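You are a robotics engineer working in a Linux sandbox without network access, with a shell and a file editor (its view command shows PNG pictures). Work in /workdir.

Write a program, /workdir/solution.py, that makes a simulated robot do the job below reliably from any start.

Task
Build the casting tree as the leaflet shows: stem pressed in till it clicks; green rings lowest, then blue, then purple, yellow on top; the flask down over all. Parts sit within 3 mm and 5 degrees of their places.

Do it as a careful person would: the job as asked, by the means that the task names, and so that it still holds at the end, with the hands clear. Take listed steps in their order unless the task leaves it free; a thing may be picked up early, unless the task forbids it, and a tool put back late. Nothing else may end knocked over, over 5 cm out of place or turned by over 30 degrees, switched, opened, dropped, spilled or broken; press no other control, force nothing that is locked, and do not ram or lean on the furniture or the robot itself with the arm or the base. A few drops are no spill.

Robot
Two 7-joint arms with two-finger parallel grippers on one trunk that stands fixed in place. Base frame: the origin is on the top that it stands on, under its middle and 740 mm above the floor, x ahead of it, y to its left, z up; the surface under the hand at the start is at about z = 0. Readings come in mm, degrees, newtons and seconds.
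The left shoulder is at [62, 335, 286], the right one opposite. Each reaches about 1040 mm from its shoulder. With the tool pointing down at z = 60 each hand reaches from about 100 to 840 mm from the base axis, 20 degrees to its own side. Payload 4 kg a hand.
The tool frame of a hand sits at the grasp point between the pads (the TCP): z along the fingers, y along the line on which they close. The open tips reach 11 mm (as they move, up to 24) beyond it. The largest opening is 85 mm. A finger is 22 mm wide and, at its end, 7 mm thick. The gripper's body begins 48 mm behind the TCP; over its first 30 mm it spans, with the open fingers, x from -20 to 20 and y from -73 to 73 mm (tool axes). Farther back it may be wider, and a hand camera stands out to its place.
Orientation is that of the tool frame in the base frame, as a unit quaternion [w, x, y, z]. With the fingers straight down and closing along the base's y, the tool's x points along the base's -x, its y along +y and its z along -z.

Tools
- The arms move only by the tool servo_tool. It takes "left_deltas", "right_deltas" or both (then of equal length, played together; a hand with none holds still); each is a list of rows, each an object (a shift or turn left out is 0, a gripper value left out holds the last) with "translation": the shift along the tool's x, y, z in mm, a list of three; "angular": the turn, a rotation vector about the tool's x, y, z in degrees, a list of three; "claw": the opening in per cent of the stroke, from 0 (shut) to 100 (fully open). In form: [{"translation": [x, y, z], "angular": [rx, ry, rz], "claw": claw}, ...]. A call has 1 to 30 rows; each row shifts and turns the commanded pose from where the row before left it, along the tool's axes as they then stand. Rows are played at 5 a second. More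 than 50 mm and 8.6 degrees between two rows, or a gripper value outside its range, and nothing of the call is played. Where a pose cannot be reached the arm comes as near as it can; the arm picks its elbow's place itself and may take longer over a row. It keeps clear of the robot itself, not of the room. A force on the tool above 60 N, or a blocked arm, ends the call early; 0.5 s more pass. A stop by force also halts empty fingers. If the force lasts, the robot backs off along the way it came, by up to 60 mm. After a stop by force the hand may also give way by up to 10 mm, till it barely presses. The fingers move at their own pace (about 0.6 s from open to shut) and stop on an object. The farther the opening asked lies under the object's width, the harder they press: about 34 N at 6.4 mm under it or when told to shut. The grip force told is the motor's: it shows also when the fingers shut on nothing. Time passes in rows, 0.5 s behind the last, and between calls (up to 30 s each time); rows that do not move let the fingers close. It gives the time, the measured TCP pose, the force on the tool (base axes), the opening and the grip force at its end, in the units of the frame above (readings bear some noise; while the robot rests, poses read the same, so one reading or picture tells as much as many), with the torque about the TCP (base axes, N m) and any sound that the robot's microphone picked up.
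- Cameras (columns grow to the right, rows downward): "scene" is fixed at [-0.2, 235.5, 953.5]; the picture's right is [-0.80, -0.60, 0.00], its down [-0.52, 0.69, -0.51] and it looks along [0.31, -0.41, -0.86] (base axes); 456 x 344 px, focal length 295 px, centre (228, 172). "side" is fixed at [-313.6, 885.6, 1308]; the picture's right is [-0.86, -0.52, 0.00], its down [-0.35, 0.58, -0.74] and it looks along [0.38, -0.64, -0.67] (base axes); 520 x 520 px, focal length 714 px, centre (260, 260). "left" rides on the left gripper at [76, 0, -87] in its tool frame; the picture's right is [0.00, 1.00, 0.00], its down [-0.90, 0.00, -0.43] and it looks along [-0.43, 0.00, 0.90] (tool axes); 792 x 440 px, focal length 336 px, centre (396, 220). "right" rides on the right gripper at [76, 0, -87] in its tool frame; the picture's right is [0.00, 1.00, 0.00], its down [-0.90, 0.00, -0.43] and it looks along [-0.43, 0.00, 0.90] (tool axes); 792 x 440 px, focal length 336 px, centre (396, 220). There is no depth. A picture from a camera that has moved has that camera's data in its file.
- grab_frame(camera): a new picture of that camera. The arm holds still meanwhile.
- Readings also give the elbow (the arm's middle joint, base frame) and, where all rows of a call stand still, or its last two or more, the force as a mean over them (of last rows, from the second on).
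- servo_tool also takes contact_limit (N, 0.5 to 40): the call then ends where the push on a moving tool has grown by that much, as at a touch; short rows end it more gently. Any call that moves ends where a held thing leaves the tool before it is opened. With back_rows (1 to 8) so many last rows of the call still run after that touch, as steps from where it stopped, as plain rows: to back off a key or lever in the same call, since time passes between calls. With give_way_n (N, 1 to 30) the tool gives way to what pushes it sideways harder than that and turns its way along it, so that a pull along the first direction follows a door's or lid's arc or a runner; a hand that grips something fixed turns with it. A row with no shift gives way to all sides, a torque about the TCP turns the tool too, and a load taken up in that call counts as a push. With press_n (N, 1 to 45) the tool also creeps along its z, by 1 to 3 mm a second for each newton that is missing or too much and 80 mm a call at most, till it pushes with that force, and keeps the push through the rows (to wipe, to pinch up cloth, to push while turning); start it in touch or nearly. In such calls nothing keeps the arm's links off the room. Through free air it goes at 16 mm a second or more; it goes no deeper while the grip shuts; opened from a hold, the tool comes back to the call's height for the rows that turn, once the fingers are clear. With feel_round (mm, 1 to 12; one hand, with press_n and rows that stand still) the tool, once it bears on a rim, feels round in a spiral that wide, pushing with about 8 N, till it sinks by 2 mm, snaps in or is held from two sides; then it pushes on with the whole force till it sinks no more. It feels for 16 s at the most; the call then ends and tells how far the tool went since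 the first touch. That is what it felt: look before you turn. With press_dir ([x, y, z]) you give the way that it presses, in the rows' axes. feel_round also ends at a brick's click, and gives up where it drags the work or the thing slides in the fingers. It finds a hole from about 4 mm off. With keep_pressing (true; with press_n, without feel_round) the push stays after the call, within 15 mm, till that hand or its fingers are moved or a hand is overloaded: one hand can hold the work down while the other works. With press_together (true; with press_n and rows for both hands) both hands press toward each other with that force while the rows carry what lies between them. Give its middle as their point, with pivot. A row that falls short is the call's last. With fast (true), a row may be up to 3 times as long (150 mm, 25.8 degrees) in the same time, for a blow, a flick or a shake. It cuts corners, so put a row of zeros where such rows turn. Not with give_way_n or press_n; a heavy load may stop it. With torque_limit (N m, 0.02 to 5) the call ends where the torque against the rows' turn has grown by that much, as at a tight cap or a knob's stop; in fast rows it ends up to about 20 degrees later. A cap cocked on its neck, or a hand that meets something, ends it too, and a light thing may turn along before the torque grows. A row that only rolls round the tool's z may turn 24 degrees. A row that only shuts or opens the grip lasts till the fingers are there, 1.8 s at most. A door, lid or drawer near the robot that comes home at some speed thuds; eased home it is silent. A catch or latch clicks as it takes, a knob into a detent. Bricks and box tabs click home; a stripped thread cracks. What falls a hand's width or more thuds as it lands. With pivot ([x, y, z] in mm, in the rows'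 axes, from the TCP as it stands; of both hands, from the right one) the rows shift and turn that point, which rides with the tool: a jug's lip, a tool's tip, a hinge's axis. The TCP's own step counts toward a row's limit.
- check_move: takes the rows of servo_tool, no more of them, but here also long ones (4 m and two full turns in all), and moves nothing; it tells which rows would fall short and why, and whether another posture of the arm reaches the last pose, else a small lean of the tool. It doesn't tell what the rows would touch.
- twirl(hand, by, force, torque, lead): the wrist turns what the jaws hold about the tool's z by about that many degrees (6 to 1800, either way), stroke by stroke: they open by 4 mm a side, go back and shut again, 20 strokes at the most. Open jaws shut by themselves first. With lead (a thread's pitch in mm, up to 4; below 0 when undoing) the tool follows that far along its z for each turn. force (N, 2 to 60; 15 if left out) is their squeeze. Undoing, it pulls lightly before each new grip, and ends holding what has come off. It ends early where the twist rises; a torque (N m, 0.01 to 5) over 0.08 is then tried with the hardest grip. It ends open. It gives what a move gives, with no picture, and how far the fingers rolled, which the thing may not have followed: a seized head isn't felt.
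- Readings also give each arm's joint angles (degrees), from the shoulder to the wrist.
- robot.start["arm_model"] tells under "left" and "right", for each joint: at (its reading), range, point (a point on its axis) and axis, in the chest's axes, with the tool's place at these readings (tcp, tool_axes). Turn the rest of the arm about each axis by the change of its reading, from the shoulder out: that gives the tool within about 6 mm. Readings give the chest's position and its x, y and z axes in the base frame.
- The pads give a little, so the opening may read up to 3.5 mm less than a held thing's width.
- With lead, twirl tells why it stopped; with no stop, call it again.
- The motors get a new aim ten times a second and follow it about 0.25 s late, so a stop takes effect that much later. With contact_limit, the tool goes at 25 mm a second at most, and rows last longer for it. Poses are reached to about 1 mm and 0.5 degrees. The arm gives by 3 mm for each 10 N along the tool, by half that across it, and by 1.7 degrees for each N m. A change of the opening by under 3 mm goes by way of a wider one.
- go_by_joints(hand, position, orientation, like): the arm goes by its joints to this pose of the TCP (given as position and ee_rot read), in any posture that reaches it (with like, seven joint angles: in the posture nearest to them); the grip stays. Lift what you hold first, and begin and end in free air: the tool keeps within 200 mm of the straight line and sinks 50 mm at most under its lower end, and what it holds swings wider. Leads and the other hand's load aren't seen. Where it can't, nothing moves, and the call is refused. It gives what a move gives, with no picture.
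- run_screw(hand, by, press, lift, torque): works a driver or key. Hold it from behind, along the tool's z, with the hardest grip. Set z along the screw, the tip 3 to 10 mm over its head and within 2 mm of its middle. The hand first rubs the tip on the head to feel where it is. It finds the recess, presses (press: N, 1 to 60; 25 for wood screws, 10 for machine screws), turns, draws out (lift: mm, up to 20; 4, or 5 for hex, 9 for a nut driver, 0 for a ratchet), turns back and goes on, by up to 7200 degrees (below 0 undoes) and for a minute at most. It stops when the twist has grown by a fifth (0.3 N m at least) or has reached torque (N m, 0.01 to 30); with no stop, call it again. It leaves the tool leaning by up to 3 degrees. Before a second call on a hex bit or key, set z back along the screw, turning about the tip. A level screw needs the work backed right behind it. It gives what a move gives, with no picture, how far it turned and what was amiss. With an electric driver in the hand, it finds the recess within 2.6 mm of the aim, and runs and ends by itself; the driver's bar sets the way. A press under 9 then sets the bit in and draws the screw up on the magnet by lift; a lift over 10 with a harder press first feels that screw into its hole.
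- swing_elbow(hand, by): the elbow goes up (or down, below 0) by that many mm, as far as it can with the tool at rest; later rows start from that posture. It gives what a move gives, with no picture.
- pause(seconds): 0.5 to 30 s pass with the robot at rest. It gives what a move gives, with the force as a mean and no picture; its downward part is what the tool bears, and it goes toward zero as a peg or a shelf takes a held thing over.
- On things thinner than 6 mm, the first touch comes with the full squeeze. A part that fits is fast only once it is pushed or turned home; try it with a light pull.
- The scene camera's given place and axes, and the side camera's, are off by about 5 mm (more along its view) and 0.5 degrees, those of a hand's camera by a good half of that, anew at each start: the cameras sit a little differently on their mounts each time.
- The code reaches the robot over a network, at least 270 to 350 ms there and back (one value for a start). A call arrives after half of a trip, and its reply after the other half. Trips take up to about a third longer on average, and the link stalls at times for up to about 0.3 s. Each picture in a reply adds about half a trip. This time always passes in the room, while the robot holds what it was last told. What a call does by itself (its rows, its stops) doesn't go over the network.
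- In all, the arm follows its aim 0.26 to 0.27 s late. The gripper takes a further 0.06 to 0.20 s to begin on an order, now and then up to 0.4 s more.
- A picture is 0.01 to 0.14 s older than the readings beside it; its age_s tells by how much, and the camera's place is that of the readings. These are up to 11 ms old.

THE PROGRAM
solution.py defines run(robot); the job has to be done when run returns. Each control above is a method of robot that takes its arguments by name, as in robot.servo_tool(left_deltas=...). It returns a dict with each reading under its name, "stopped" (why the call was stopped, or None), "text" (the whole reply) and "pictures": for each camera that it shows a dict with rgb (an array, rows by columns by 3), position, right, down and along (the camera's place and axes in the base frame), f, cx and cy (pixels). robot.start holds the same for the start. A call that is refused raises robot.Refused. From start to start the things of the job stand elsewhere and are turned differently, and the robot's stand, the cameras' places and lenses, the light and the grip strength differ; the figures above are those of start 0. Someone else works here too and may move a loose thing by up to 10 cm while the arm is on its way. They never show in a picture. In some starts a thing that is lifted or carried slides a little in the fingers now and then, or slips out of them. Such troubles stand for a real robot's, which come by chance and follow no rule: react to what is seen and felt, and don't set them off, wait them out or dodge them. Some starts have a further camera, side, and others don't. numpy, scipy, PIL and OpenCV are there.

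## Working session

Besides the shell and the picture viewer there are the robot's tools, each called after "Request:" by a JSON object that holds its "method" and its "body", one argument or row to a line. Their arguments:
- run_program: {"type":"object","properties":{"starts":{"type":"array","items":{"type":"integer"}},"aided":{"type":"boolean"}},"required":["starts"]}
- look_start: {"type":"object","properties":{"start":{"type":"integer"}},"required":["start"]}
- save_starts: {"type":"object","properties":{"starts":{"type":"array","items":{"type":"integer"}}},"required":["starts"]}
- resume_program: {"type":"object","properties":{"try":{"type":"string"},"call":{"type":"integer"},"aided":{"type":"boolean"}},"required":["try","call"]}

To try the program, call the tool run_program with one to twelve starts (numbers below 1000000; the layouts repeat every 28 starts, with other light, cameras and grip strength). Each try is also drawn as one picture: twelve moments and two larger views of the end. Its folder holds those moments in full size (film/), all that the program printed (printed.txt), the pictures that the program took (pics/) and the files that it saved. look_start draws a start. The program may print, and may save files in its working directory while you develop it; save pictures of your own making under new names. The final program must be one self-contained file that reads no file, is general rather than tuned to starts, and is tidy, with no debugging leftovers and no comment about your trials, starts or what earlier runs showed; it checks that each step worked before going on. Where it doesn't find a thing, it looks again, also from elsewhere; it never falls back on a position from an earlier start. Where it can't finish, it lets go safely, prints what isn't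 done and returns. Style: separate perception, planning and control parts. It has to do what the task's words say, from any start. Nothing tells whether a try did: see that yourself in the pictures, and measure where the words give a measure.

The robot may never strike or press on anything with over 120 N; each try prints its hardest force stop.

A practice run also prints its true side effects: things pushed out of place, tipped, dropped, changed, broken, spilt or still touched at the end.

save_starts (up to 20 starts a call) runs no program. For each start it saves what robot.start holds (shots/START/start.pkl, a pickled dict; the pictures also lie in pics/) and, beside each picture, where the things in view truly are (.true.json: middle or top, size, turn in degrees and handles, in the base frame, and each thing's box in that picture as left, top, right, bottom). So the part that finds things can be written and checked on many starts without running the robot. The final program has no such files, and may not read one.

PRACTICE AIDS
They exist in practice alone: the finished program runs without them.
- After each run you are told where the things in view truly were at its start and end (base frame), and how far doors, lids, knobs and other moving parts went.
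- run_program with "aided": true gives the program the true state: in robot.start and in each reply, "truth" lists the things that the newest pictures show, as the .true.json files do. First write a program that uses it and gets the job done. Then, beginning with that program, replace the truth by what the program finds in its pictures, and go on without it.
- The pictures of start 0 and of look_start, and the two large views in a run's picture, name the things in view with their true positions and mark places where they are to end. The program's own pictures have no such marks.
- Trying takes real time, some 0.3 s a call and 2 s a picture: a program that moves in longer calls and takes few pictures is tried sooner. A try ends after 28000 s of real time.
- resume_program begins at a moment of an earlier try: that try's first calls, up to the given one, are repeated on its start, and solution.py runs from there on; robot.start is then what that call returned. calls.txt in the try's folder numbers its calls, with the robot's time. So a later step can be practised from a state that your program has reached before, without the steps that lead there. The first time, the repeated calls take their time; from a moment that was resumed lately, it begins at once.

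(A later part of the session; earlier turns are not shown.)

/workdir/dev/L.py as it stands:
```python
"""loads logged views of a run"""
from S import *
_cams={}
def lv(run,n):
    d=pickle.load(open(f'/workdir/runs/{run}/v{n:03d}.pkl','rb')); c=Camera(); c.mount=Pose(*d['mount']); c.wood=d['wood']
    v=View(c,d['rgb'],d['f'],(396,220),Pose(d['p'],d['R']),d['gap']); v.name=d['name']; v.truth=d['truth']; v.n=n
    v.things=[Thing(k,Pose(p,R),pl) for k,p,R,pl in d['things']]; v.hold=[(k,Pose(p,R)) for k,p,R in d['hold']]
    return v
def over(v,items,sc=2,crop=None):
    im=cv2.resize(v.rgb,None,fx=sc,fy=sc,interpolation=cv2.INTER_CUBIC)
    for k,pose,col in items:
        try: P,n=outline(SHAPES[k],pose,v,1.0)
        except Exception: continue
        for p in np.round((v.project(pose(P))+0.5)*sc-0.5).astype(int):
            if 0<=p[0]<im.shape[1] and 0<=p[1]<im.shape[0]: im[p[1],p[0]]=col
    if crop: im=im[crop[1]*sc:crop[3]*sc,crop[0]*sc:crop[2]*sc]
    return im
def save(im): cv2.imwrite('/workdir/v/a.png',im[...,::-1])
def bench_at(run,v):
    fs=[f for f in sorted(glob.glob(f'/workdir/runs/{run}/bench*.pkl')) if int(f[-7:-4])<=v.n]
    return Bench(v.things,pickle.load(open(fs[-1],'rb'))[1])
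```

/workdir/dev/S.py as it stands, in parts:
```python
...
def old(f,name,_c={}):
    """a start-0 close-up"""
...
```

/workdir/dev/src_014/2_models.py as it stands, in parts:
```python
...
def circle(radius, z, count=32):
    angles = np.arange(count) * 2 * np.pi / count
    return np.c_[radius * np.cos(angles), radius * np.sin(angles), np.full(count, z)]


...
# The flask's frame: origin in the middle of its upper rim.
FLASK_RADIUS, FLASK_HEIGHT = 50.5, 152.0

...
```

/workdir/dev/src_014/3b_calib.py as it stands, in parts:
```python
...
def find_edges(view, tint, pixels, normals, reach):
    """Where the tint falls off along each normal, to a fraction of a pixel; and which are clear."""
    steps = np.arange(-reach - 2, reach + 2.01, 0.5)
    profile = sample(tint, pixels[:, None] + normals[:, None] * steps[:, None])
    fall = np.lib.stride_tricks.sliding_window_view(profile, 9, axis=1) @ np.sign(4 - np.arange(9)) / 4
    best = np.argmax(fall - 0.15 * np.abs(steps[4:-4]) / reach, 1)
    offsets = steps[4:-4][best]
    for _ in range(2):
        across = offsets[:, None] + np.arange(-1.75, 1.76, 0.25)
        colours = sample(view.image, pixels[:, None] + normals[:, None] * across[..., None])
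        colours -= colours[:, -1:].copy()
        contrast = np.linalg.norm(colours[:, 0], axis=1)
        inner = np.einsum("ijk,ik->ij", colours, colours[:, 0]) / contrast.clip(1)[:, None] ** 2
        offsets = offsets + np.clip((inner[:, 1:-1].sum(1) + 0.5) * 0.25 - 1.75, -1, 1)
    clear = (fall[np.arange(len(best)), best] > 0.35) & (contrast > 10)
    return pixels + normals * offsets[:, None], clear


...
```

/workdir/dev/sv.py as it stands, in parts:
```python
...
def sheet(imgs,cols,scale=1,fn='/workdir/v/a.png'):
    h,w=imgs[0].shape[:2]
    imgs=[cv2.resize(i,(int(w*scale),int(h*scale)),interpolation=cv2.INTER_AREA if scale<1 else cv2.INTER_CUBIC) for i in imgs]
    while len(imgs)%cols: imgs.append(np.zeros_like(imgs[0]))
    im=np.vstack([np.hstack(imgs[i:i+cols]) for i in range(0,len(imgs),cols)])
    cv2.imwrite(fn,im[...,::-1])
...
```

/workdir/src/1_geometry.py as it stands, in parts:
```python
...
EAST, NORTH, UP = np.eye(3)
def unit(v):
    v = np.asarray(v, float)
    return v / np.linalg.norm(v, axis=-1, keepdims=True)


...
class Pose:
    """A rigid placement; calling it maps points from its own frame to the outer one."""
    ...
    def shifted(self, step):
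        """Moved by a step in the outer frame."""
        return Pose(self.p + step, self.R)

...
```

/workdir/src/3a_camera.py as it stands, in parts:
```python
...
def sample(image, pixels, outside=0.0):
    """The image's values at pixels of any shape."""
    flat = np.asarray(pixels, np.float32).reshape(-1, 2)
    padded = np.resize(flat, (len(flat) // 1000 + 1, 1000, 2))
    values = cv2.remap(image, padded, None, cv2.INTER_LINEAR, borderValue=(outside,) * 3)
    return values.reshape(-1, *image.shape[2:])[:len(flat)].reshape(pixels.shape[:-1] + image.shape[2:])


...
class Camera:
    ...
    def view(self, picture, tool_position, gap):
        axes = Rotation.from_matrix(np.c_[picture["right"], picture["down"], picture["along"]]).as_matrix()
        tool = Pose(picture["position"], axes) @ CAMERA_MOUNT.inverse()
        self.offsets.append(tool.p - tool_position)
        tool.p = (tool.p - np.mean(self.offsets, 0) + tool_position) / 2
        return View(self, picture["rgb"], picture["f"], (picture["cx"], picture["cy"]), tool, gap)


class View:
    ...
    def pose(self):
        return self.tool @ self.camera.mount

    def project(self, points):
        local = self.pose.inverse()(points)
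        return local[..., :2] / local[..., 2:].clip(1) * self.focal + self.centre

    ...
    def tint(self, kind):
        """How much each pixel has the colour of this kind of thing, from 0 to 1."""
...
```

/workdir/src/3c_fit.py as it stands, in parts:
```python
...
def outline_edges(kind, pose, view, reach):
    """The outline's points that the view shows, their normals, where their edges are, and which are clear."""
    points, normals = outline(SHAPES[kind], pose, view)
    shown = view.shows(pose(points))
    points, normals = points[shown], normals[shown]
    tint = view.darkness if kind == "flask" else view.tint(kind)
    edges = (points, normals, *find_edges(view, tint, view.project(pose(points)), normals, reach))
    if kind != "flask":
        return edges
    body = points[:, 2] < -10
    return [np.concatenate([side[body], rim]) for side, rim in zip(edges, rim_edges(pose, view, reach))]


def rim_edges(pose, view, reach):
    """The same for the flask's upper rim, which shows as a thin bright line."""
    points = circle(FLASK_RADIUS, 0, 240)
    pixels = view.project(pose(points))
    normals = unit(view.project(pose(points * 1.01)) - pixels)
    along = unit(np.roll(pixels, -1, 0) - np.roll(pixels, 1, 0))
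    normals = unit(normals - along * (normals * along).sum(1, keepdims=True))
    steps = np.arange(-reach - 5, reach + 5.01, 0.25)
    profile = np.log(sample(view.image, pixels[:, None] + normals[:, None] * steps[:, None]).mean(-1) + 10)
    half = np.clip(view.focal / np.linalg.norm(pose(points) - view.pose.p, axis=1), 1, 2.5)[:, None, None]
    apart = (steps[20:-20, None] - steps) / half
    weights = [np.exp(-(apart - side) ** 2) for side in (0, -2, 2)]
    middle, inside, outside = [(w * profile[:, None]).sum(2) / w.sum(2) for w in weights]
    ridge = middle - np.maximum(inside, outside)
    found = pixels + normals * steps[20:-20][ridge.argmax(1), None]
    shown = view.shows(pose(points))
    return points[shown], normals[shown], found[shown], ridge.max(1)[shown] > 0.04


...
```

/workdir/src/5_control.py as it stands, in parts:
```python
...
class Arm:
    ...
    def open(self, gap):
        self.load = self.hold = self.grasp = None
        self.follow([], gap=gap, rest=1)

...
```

```bash
cd /workdir; for s in 2 3; do echo "== $s"; n=$(grep -n -m1 "CHOOSE flask" runs/016_start$s/log.txt | cut -d: -f1); sed -n "$n,$((n+36))p" runs/016_start$s/log.txt | grep -v "judge" | cut -c1-150; done
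```

```text
== 2
[1405.5  1795] CHOOSE flask [ 329. -510.  152.] right cost 1.7 hold [  0.  -49.5  -4. ] ax[ 0. -0. -1.] yaw90.0 to [ 349. -147.  185.] True
[1420.8  1804]   at right [ 372. -534.  193.] q [-84  46 -87 108  49  75  42] elbow [  77 -628  579]
[1422.0  1807]  locate 87 flask ('q0.48', [0.2, -0.5, 0.0], np.float64(0.2), 'TRUE d[ 0.2  0.2 -0.2] yaw92 tilt0 (mine 0.3)')
[1432.7  1817]   creep [ 0.1 -0.1 -0.8  0.  -0.3 -0. ]
[1437.6  1821]  shut 3.6 [-0.3  0.5  0.1]
[1441.1  1828]  held 88 q0.49 gap3.6 d [-1.1  0.4  0.5] [-0.7 -0.1 -0. ] TRUE d[0.1 0.1 0.1] yaw93 tilt1 (mine 0.8)
[1457.1  1851]   at right [346. -96. 351.] q [-12  38 -97  87  38  98  99] elbow [ 306 -398  623]
[1460.2  1857]  held 89 q0.31 gap3.6 d [-0.6  0.7 -0.9] [-1.8  0.2 -0. ] TRUE d[-1.5  2.1  1.3] yaw-146 tilt1 (mine 0.4)
[1467.3  1868]  held 90 q0.28 gap3.6 d [-1.7 -1.8  2.2] [ 1.3 -0.8  0. ] TRUE d[ 0.9 -5.1 -1.8] yaw-146 tilt2 (mine 4.4)
[1474.0  1882]  held 91 q0.25 gap3.6 d [-0.6  0.5 -1. ] [-0.1 -0.3  0. ] TRUE d[-0.1 -0.4  1.1] yaw-147 tilt2 (mine 3.0)
[1478.5  1888]    reply touch None [ 347.9 -100.   242.2] [-0.4  0.2 -5. ]
[1482.9  1899]  held 92 q0.25 gap3.6 d [-0.7  0.5 -0.9] [-0.1 -0.3  0. ] TRUE d[ 0.1 -0.9  1.2] yaw-146 tilt2 (mine 2.9)
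[1491.2  1913]  held 93 q0.28 gap3.6 d [-0.4  1.  -1.4] [-2.2  0.5  0. ] TRUE d[-1.3  3.3  1.6] yaw-147 tilt2 (mine 0.6)
[1497.9  1924]  held 94 q0.26 gap3.6 d [-1.7 -1.8  2.2] [ 1.3 -0.7  0. ] TRUE d[ 1.2 -5.1 -1.3] yaw-147 tilt2 (mine 4.3)
[1504.8  1936]  held 95 q0.24 gap3.6 d [-0.7  0.5 -0.9] [-0.1 -0.2  0. ] TRUE d[-0.  -0.4  0.8] yaw-147 tilt2 (mine 2.8)
[1511.6  1948]  held 96 q0.34 gap3.6 d [-1.4  0.7  4.4] [-3.3  3.1  0. ] TRUE d[-4.   4.  -4.3] yaw-147 tilt2 (mine 2.4)
[1517.2  1963]  held 97 q0.47 gap3.6 d [-0.2 -0.   3.1] [-1.3  2.5  0. ] TRUE d[-7.   5.1 -7.6] yaw-146 tilt5 (mine 2.0)
[1527.0  1986]   creep [-0.7 -0.5  0.5  0.1 -0.  -0.2]
[1530.4  1996]    reply touch None [346.5 -98.7 187.5] [-1.   0.8 -2.1]
[1533.0  2004]  push left 4.9 off [-0.2  0.3  4.9 -0.1  0.1 -0.3] F [ 0.3  0.3 -3.6]
[1536.1  2016]  held 98 q0.35 gap3.6 d [-0.2 -0.3  3.2] [-1.4  1.8  0. ] TRUE d[ -8.    6.5 -10.5] yaw-147 tilt8 (mine 1.3)
[1546.6  2041]  held 99 q0.24 gap3.6 d [-0.3 -1.5 -5.3] [-0.1 -2.8  0. ] TRUE d[-2.8  5.6 -5.6] yaw-147 tilt8 (mine 3.1)
[1553.3  2050]  held 100 q0.20 gap3.6 d [ 0.1 -1.  -5.7] [-2.4 -1.9  0. ] TRUE d[-3.8  9.1 -5.6] yaw-146 tilt9 (mine 2.8)
[1557.4  2056]    reply touch None [345.9 -97.7 292.6] [-0.2 -0.6 -3.8]
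[1564.4  2069]  held 101 q0.20 gap3.6 d [ 0.1 -1.2 -5.3] [-1.8 -2.3  0. ] TRUE d[-4.2  7.1 -5.7] yaw-147 tilt9 (mine 2.7)
[1568.3  2072] TROUBLE the flask does not go down over the tree
[1570.9  2077]  held 102 q0.25 gap3.6 d [ 0.1 -1.4 -5.6] [-1.1 -2.8  0. ] TRUE d[-3.1  7.  -4.7] yaw-147 tilt9 (mine 3.1)
[1585.2  2092]   at right [ 257. -467.  325.] q [-106   -4  -69  105    0   85   68] elbow [  61 -292  702]
[1587.7  2097]  held 103 q0.60 gap3.6 d [-0.2 -0.3 -9.8] [ 5.2 -5.3 -0. ] TRUE d[ 0.   0.5 -1.1] yaw63 tilt8 (mine 7.3)
[1596.9  2108]    reply touch None [ 257.  -468.2  147.4] [ 1.   0.5 -2.6]
[1604.1  2115]  locate 104 flask ('q0.56', [0.1, -0.1, 0.3], np.float64(0.3), 'TRUE d[1.1 0.2 0. ] yaw64 tilt0 (mine 0.3)')
[1690.0  2194] STOCK missing [] [('base', [350.0, -150.0, -1.0]), ('flask', [230.0, -427.0, 152.0])]
[1699.7  2201]   at left [ 315. -148.  212.] q [ 49  37 -35  82  38  68  87] elbow [226 144 625]
[1707.1  2207]   at left [ 349. -182.  212.] q [ 60  56 -15  37  18 102  22] elbow [240  33 520]
[1714.4  2215]   at left [ 383. -148.  212.] q [ 48  49  -5  51  -8  90 -50] elbow [276  99 564]
[1721.9  2222]   at left [ 349. -115.  212.] q [  62   27   15   92  -22   52 -127] elbow [155 166 662]
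== 3
[1569.0  2021] CHOOSE flask [ 415. -383.  152.] right cost 2.2 hold [  0.  -49.5  -4. ] ax[ 0. -0. -1.] yaw90.0 to [348. -49. 185.] True
[1594.5  2040]   at right [ 465. -383.  193.] q [-34  25 -36 102  17  58  81] elbow [ 204 -433  665]
[1595.8  2043]  locate 92 flask ('q0.37', [0.1, -0.1, -0.0], np.float64(0.5), 'TRUE d[-0.1  0.9 -0.2] yaw22 tilt0 (mine 0.7)')
[1607.9  2051]   creep [ 0.1  0.3 -0.6 -0.2  0.1 -0.2]
[1614.3  2055]  shut 3.5 [-0.1 -0.2 -0.2]
[1617.9  2061]  held 93 q0.44 gap3.5 d [ 1.7  0.5 -1.6] [-0.3 -0.4  0. ] TRUE d[0.4 0.9 1.5] yaw21 tilt0 (mine 0.3)
[1632.1  2074]   at right [396. -50. 352.] q [ 11  22 -43  77  15  87  36] elbow [ 214 -305  677]
[1635.3  2079]  held 94 q0.53 gap3.5 d [-0.5 -0.3  1.9] [-0.2  0.3  0. ] TRUE d[ 0.5  0.9 -0.2] yaw20 tilt1 (mine 0.9)
[1642.0  2088]  held 95 q0.53 gap3.5 d [ 0.  -0.1 -0. ] [-0. -0.  0.] TRUE d[ 0.6  0.5 -1. ] yaw21 tilt1 (mine 0.5)
[1648.9  2097]  held 96 q0.42 gap3.5 d [ 0.2  0.2 -0.7] [ 0.1 -0.1  0. ] TRUE d[ 0.9  0.4 -0.3] yaw20 tilt1 (mine 0.7)
[1655.6  2107]  held 97 q0.30 gap3.5 d [ 1.3  2.9 -3.9] [-1.1  1.3  0. ] TRUE d[4.7 3.1 3.6] yaw21 tilt0 (mine 2.0)
[1661.9  2122]  held 98 q0.45 gap3.5 d [ 1.   2.3 -2.1] [-0.3  1.5  0. ] TRUE d[7.2 6.9 5.1] yaw21 tilt2 (mine 1.2)
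[1672.2  2144]   creep [ 0.3  0.4 -2.6  0.2  0.1 -0.3]
[1674.3  2148]    reply touch None [392.7 -52.8 192.3] [ 0.6  0.2 -0.4]
[1677.0  2154]  push left 17.7 off [ 0.1  0.2 17.7 -0.1  0.1  0.4] F [ 2.3 -1.   0.8]
[1680.2  2162]  held 99 q0.37 gap3.5 d [ 0.8  1.8 -1.2] [-0.4  1.5 -0. ] TRUE d[10.1  8.7  6.1] yaw21 tilt3 (mine 1.6)
[1690.0  2177]  held 100 q0.39 gap3.5 d [-0.8 -1.5  0.4] [-0.6 -2.8 -0. ] TRUE d[9.2 5.  5.5] yaw20 tilt5 (mine 3.1)
[1698.3  2190]  held 101 q0.38 gap3.5 d [-0.5 -0.6 -0.7] [-0.8 -2.7 -0. ] TRUE d[10.3  4.4  7. ] yaw21 tilt3 (mine 0.6)
[1701.8  2196]    reply touch None [390.8 -52.7 295. ] [-1.  -0.8 -2.4]
[1706.3  2205]  held 102 q0.40 gap3.5 d [-0.4 -0.5 -0.9] [-1.  -2.9  0. ] TRUE d[10.6  4.7  6.4] yaw21 tilt3 (mine 0.9)
[1713.0  2213]  held 103 q0.46 gap3.5 d [-1.6 -3.7  4.7] [ 1.9 -0.7  0. ] TRUE d[4.4 1.6 2.6] yaw21 tilt3 (mine 1.5)
[1720.4  2223]  held 104 q0.50 gap3.5 d [-1.  -2.7  3.1] [ 1.  -0.4  0. ] TRUE d[ 0.2  1.  -0.3] yaw21 tilt1 (mine 0.8)
[1727.3  2232]  held 105 q0.46 gap3.5 d [ 0.1 -0.1 -0.5] [-0.  -0.1  0. ] TRUE d[-0.1  0.1 -0.3] yaw21 tilt1 (mine 0.5)
[1734.2  2242]  held 106 q0.40 gap3.5 d [-0.1  0.3  2.2] [-1.8  1.8  0. ] TRUE d[ 2.9  2.8 -2.4] yaw21 tilt0 (mine 2.9)
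[1739.9  2257]  held 107 q0.48 gap3.5 d [-0.1 -0.   2.1] [-1.1  1.6  0. ] TRUE d[ 4.1  4.5 -4.9] yaw20 tilt3 (mine 2.3)
[1751.2  2281]   creep [-0.2  0.4  0.8 -0.  -0.  -0.2]
[1754.2  2287]    reply touch None [397.8 -50.1 190.3] [-0.3  0.4 -2.6]
[1758.2  2293]  push left 6.8 off [ 0.7  0.2  6.8 -0.   0.1 -0.3] F [-0.1 -0.2 -3.8]
[1761.4  2301]  held 108 q0.40 gap3.5 d [-0.   0.1  1.2] [-0.8  1.1  0. ] TRUE d[ 5.3  5.9 -6.5] yaw20 tilt5 (mine 1.5)
[1768.7  2318] TROUBLE the flask does not go down over the tree
[1771.4  2323]  held 109 q0.56 gap3.5 d [ 0.1 -0.3 -4. ] [ 3.  -3.4 -0. ] TRUE d[-0.2  0.5 -0.9] yaw21 tilt6 (mine 5.8)
[1782.0  2336]   at right [ 451. -336.  320.] q [-36  17 -47  90  13  79 122] elbow [ 151 -406  692]
[1783.3  2340]  held 110 q0.56 gap3.5 d [ 0.2  0.2 -0.7] [ 0.2 -0.1 -0. ] TRUE d[-0.3  0.6  0.3] yaw66 tilt0 (mine 0.1)
[1792.1  2351]    reply touch None [ 451.2 -337.5  148.3] [ 0.4  0.2 -3.5]
[1801.0  2361]  locate 111 flask ('q0.41', [0.1, 0.2, -0.4], np.float64(0.5), 'TRUE d[ 0.   0.6 -0.2] yaw66 tilt0 (mine 0.5)')
[1893.0  2443] STOCK missing [] [('base', [350.0, -50.0, -1.0]), ('flask', [417.0, -371.0, 152.0])]
[1902.8  2449]   at left [315. -49. 212.] q [ 39  25 -37 100  34  59  90] elbow [201 226 670]
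```

```bash
cd /workdir/dev; export OMP_NUM_THREADS=1; cat > t28.py <<'EOF'
from L import *
ims=[]
for run,n in (('016_start2',88),('016_start2',89),('016_start2',91),('016_start3',93),('016_start3',94),('016_start3',97)):
    v=lv(run,n); k,h=v.hold[0]; im=over(v,[(k,v.tool@h,(255,0,0))],1); ims.append(im)
sheet(ims,2)
EOF
python3 t28.py
```

```text
(no output)
```

View /workdir/v/a.png

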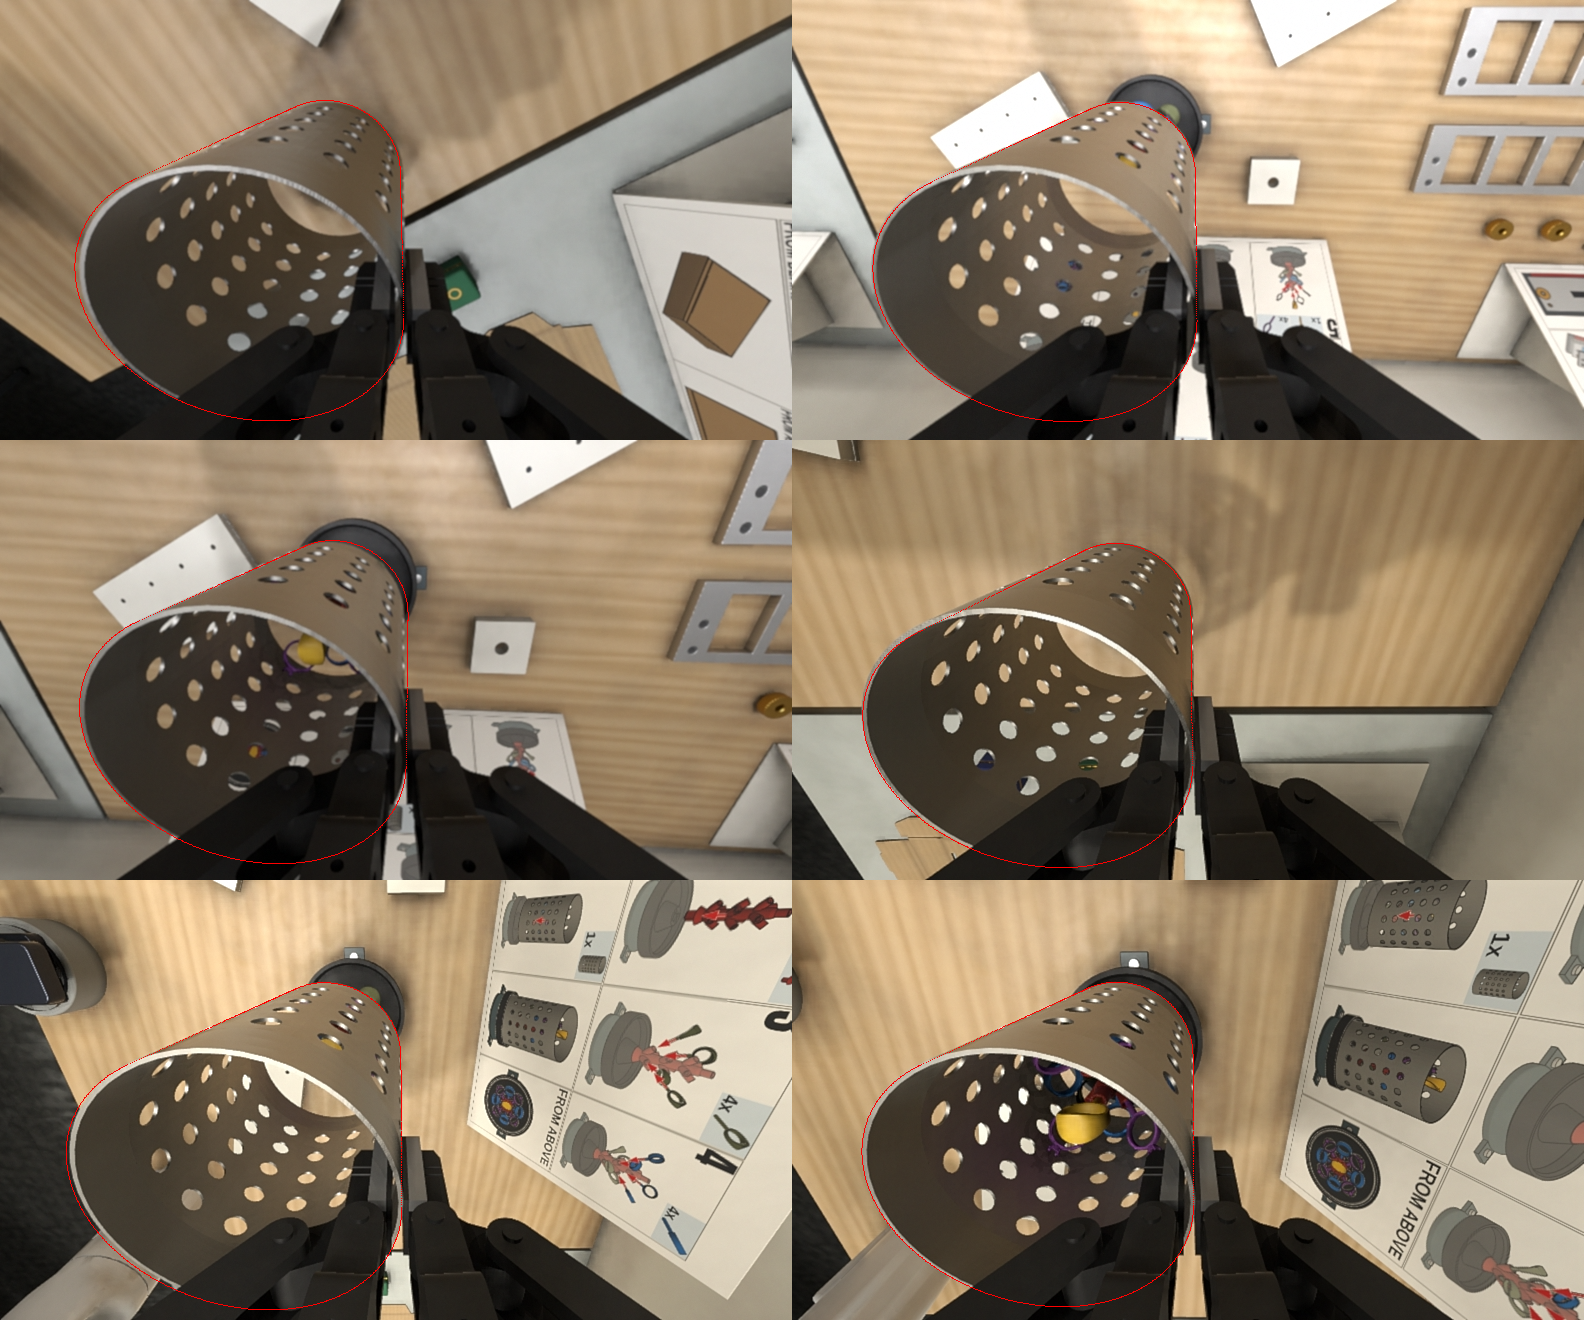

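```bash
cd /workdir; export OMP_NUM_THREADS=1 OPENBLAS_NUM_THREADS=1; python3 - <<'EOF'
def sub(fn, old, new):
    s=open(fn).read(); assert s.count(old)==1,(fn,old[:60],s.count(old)); open(fn,'w').write(s.replace(old,new))
sub('src/3b_calib.py','''    """Where the tint falls off along each normal, to a fraction of a pixel; and which are clear."""
    steps = np.arange(-reach - 2, reach + 2.01, 0.5)
    profile = sample(tint, pixels[:, None] + normals[:, None] * steps[:, None])
    fall = np.lib.stride_tricks.sliding_window_view(profile, 9, axis=1) @ np.sign(4 - np.arange(9)) / 4
''','''    """Where the tint falls off along each normal (without a tint: where the colour changes), and if clearly."""
    steps = np.arange(-reach - 2, reach + 2.01, 0.5)
    profile = sample(view.image if tint is None else tint, pixels[:, None] + normals[:, None] * steps[:, None])
    profile = np.log(profile + 15) if tint is None else profile
    fall = np.lib.stride_tricks.sliding_window_view(profile, 9, axis=1) @ np.sign(4 - np.arange(9)) / 4
    if tint is None:
        fall = np.tanh(4 * np.linalg.norm(fall, axis=-1)) * 0.6
''')
sub('src/3c_fit.py','''    tint = view.darkness if kind == "flask" else view.tint(kind)
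''','''    tint = None if kind == "flask" else view.tint(kind)
''')
sub('src/3c_fit.py','''    points = circle(FLASK_RADIUS, 0, 240)
''','''    points = circle(RIM_RADIUS, 0, 240)
''')
sub('src/2_models.py','FLASK_RADIUS, FLASK_HEIGHT = 50.5, 152.0','FLASK_RADIUS, RIM_RADIUS, FLASK_HEIGHT = 50.5, 50.0, 152.0')
EOF
cd dev; cat > t29.py <<'EOF'
from L import *
import S
# radii of rim and body from pictures of the standing flask
from scipy.optimize import least_squares
for run,ns in (('016_start2',(87,104)),('016_start3',(92,111))):
  for n in ns:
    v=lv(run,n); t=[t for t in v.truth if t['name']=='casting flask'][0]; pose=Pose(np.array(t['centre'])+UP*76)
    for reach in (5,3,2):
        e=outline_edges('flask',pose,v,reach); P,N,F,C=[x[e[3]] for x in e]; rim=P[:,2]>-1
        def res(x):
            Q=P.copy(); Q[:,:2]=unit(Q[:,:2])*np.where(rim,x[2],x[3])[:,None]; Q[rim,2]+=x[4]
            return np.r_[((v.project(pose(Q)+[x[0],x[1],0])-F)*N).sum(1),x[4]*3]
        r=least_squares(res,[0,0,50,50.5,0],loss='cauchy',f_scale=.5); pose=pose.shifted([r.x[0],r.x[1],0])
    print(n,r.x,np.median(np.abs(r.fun)).round(2),len(P),len(e[0]),pose.p,t['centre'])
EOF
python3 t29.py
```

```text
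87 [ 0.08  0.01 50.34 50.99  0.15] 0.25 298 372 [ 329.23 -509.97  152.  ] [329.0, -510.0, 76.0]
104 [-0.08  0.01 49.92 50.42  1.21] 0.21 361 391 [ 231.67 -426.71  152.  ] [230.0, -427.0, 76.0]
92 [ 0.05  0.06 50.04 50.53  0.85] 0.18 304 383 [ 415.59 -382.3   152.  ] [415.0, -383.0, 76.0]
111 [ 0.02 -0.04 49.94 50.5   0.93] 0.21 308 384 [ 416.15 -370.35  152.  ] [416.0, -371.0, 76.0]
```

```bash
cd /workdir && ls && wc -l src/* && cat mk.sh && cat src/log.py
```

```text
__pycache__
dev
mk.sh
pics
runs
shots
solution.py
src
start0
tools_list.py
v
   94 src/1_geometry.py
  156 src/2_models.py
  125 src/3a_camera.py
  124 src/3b_calib.py
  234 src/3c_fit.py
  146 src/3d_bench.py
   65 src/4a_kin.py
  232 src/4b_plan.py
  108 src/5_control.py
  368 src/6_job.py
   65 src/log.py
   22 src/t_survey.py
 1739 total
#!/bin/bash
cd /workdir; cat src/[0-9]*.py > solution.py; [ "$1" = final ] || cat src/log.py >> solution.py; python3 -m py_compile solution.py && wc -l solution.py


# ---- development logging (not part of the final program)
import pickle, time, traceback
np.set_printoptions(suppress=True, precision=2, linewidth=200)
_F = open("log.txt", "w"); _B = []; _N = [0]; _T0 = time.time()
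def _log(*a):
    t = max(x.reading["time"] for x in _B[0].arms) if _B else 0
    print(f"[{t:6.1f} {time.time() - _T0:5.0f}]", *a, file=_F, flush=True)
def _ps(p): return f"{p.p.round(1)} ax{p.axis.round(3)} yaw{heading(p.R[:, 0]):.1f}"
def _wrap(owner, name, after=None, before=None):
    d = globals() if owner is None else None
    raw = d[name] if d else owner.__dict__[name]; static = isinstance(raw, staticmethod); f = raw.__func__ if static else raw
    def g(*a, **k):
        if before: before(*a, **k)
        r = f(*a, **k)
        if after: after(r, *a, **k)
        return r
    if d: d[name] = g
    else: setattr(owner, name, staticmethod(g) if static else g)
_wrap(Builder, "__init__", lambda r, b, robot: _B.append(b))
_ids = {}
def _saved(v, cam, *a):
    _N[0] += 1; v.n = _N[0]
    pickle.dump(dict(rgb=v.rgb, f=v.focal, p=v.tool.p, R=v.tool.R, gap=v.gap, name=[x.name for x in _B[0].arms if x.camera is cam][0],
                     mount=(cam.mount.p, cam.mount.R), wood=cam.wood, truth=_ids.get('truth'),
                     things=[(t.kind, t.pose.p, t.pose.R, t.place) for t in _B[0].bench.things],
                     hold=[(x.load.kind, x.hold.p, x.hold.R) for x in _B[0].arms if x.load]), open(f"v{v.n:03d}.pkl", "wb"))
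_wrap(Camera, "view", _saved)
_NAMES = {'signet ring pattern': 'green', 'plain band pattern': 'blue', 'claw ring pattern': 'purple', 'crest ring pattern': 'yellow', 'wax stem': 'stem', 'casting flask': 'flask'}
def _true(kind, pose):
    up = {'stem': 51.5, 'flask': 76, 'blue': 9.9}.get(kind, 8.5); c = pose(-UP * up)
    T = [t for t in _ids.get('truth') or [] if _NAMES.get(t['name']) == kind]
    if not T: return ''
    t = min(T, key=lambda t: np.linalg.norm(t['centre'] - c))
    return f"TRUE d{(c - t['centre']).round(1)} yaw{t['yaw']:.0f} tilt{t['tilt']} (mine {angle_between(pose.axis, UP):.1f})"
def _stock(r, b, views):
    _log("STOCK missing", b.missing(), [(t.kind, t.pose.p.round().tolist()) for t in b.things if t.place == 'loose' or t.kind == 'base'])
    pickle.dump(([(t.kind, t.pose.p, t.pose.R, t.place) for t in b.things], b.heights), open(f"bench{_N[0]:03d}.pkl", "wb"))
_wrap(Bench, "take_stock", _stock)
_wrap(None, "calibrate", lambda r, v: _log("CAL", CAMERA_MOUNT.offset_to(v[0].camera.mount), v[0].camera.wood))
_wrap(Builder, "choose", lambda r, b, k: _log("CHOOSE", r[0].kind, r[0].pose.p.round(), r[1].arm.name, f"cost {r[1].cost:.1f}", "hold", _ps(r[1].grip.hold), "to", r[1].target.p.round(), r[2]))
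_wrap(None, "locate", lambda r, t, v: _log(" locate", v[0].n, t.kind, r and (f"q{r.quality:.2f}", (r.pose.p - t.pose.p).round(1).tolist(), round(r.pose.apart(t.pose)[1], 1), _true(t.kind, r.pose))))
_wrap(None, "locate_held", lambda r, k, h, v: _log(" held", v.n, f"q{r.quality:.2f} gap{v.gap}", "d", (r.pose.p - h.p).round(1), turn_vector(r.pose.R @ h.R.T).round(1), _true(k, v.tool @ r.pose)))
_wrap(None, "judge_ring", lambda r, k, h, v: _log(" judge", v[0].n, k, f"q{r[0].quality:.2f}", r[1], seated(h, k).offset_to(r[0].pose).round(1), _true(k, r[0].pose)))
_wrap(Builder, "line_up", lambda r, b, arm, t, *a: _log(" lineup", (r.p - t.p).round(2)))
_wrap(Builder, "push_in", lambda r, arm, t, *a: _log(" push left", round(r, 1), "off", t.offset_to(arm.pose @ arm.hold).round(1), "F", (arm.force @ t.R).round(1), ))
_wrap(Builder, "measure_tree", lambda r, b, arm, s: _log(" tree", _ps(s.pose), _true('stem', s.pose)))
_wrap(Builder, "travel", lambda r, b, arm, g, gap, high: high or _log("  at", arm.name, g.p.round(), "q", arm.joints.round().astype(int), "elbow", arm.sense("elbow").round().astype(int)))
_wrap(Arm, "creep", lambda r, arm, g, lead: _log("  creep", g.offset_to(arm.pose).round(1)))
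_wrap(None, "has_gone", lambda r, f, v: r and _log(" GONE", v.n))
_wrap(Arm, "shut", lambda r, arm: _log(" shut", arm.gap, arm.force.round(1)))
_wrap(Arm, "_take", lambda r, arm, reply: (reply["stopped"] or reply.get("heard")) and _log("   reply", "touch" if "as was asked" in str(reply["stopped"]) else str(reply["stopped"])[:200], reply.get("heard"), arm.pose.p, arm.force))
_wrap(Trouble, "__init__", before=lambda e, m: _log("TROUBLE", m)) if "__init__" in Trouble.__dict__ else setattr(Trouble, "__init__", lambda e, m: (Exception.__init__(e, m), _log("TROUBLE", m))[0])
_run = run
class _Spy:
    def __init__(s, r): s.r = r
    def __getattr__(s, k): return getattr(s.r, k)
    def grab_frame(s, **k):
        r = s.r.grab_frame(**k); _ids['truth'] = r.get('truth'); return r
def run(robot):
    pickle.dump({k: v for k, v in robot.start.items() if k != 'pictures'}, open("start.pkl", "wb"))
    try: _run(_Spy(robot))
    except Exception: _log(traceback.format_exc()); print(traceback.format_exc()[-600:])
    _log("END")
```

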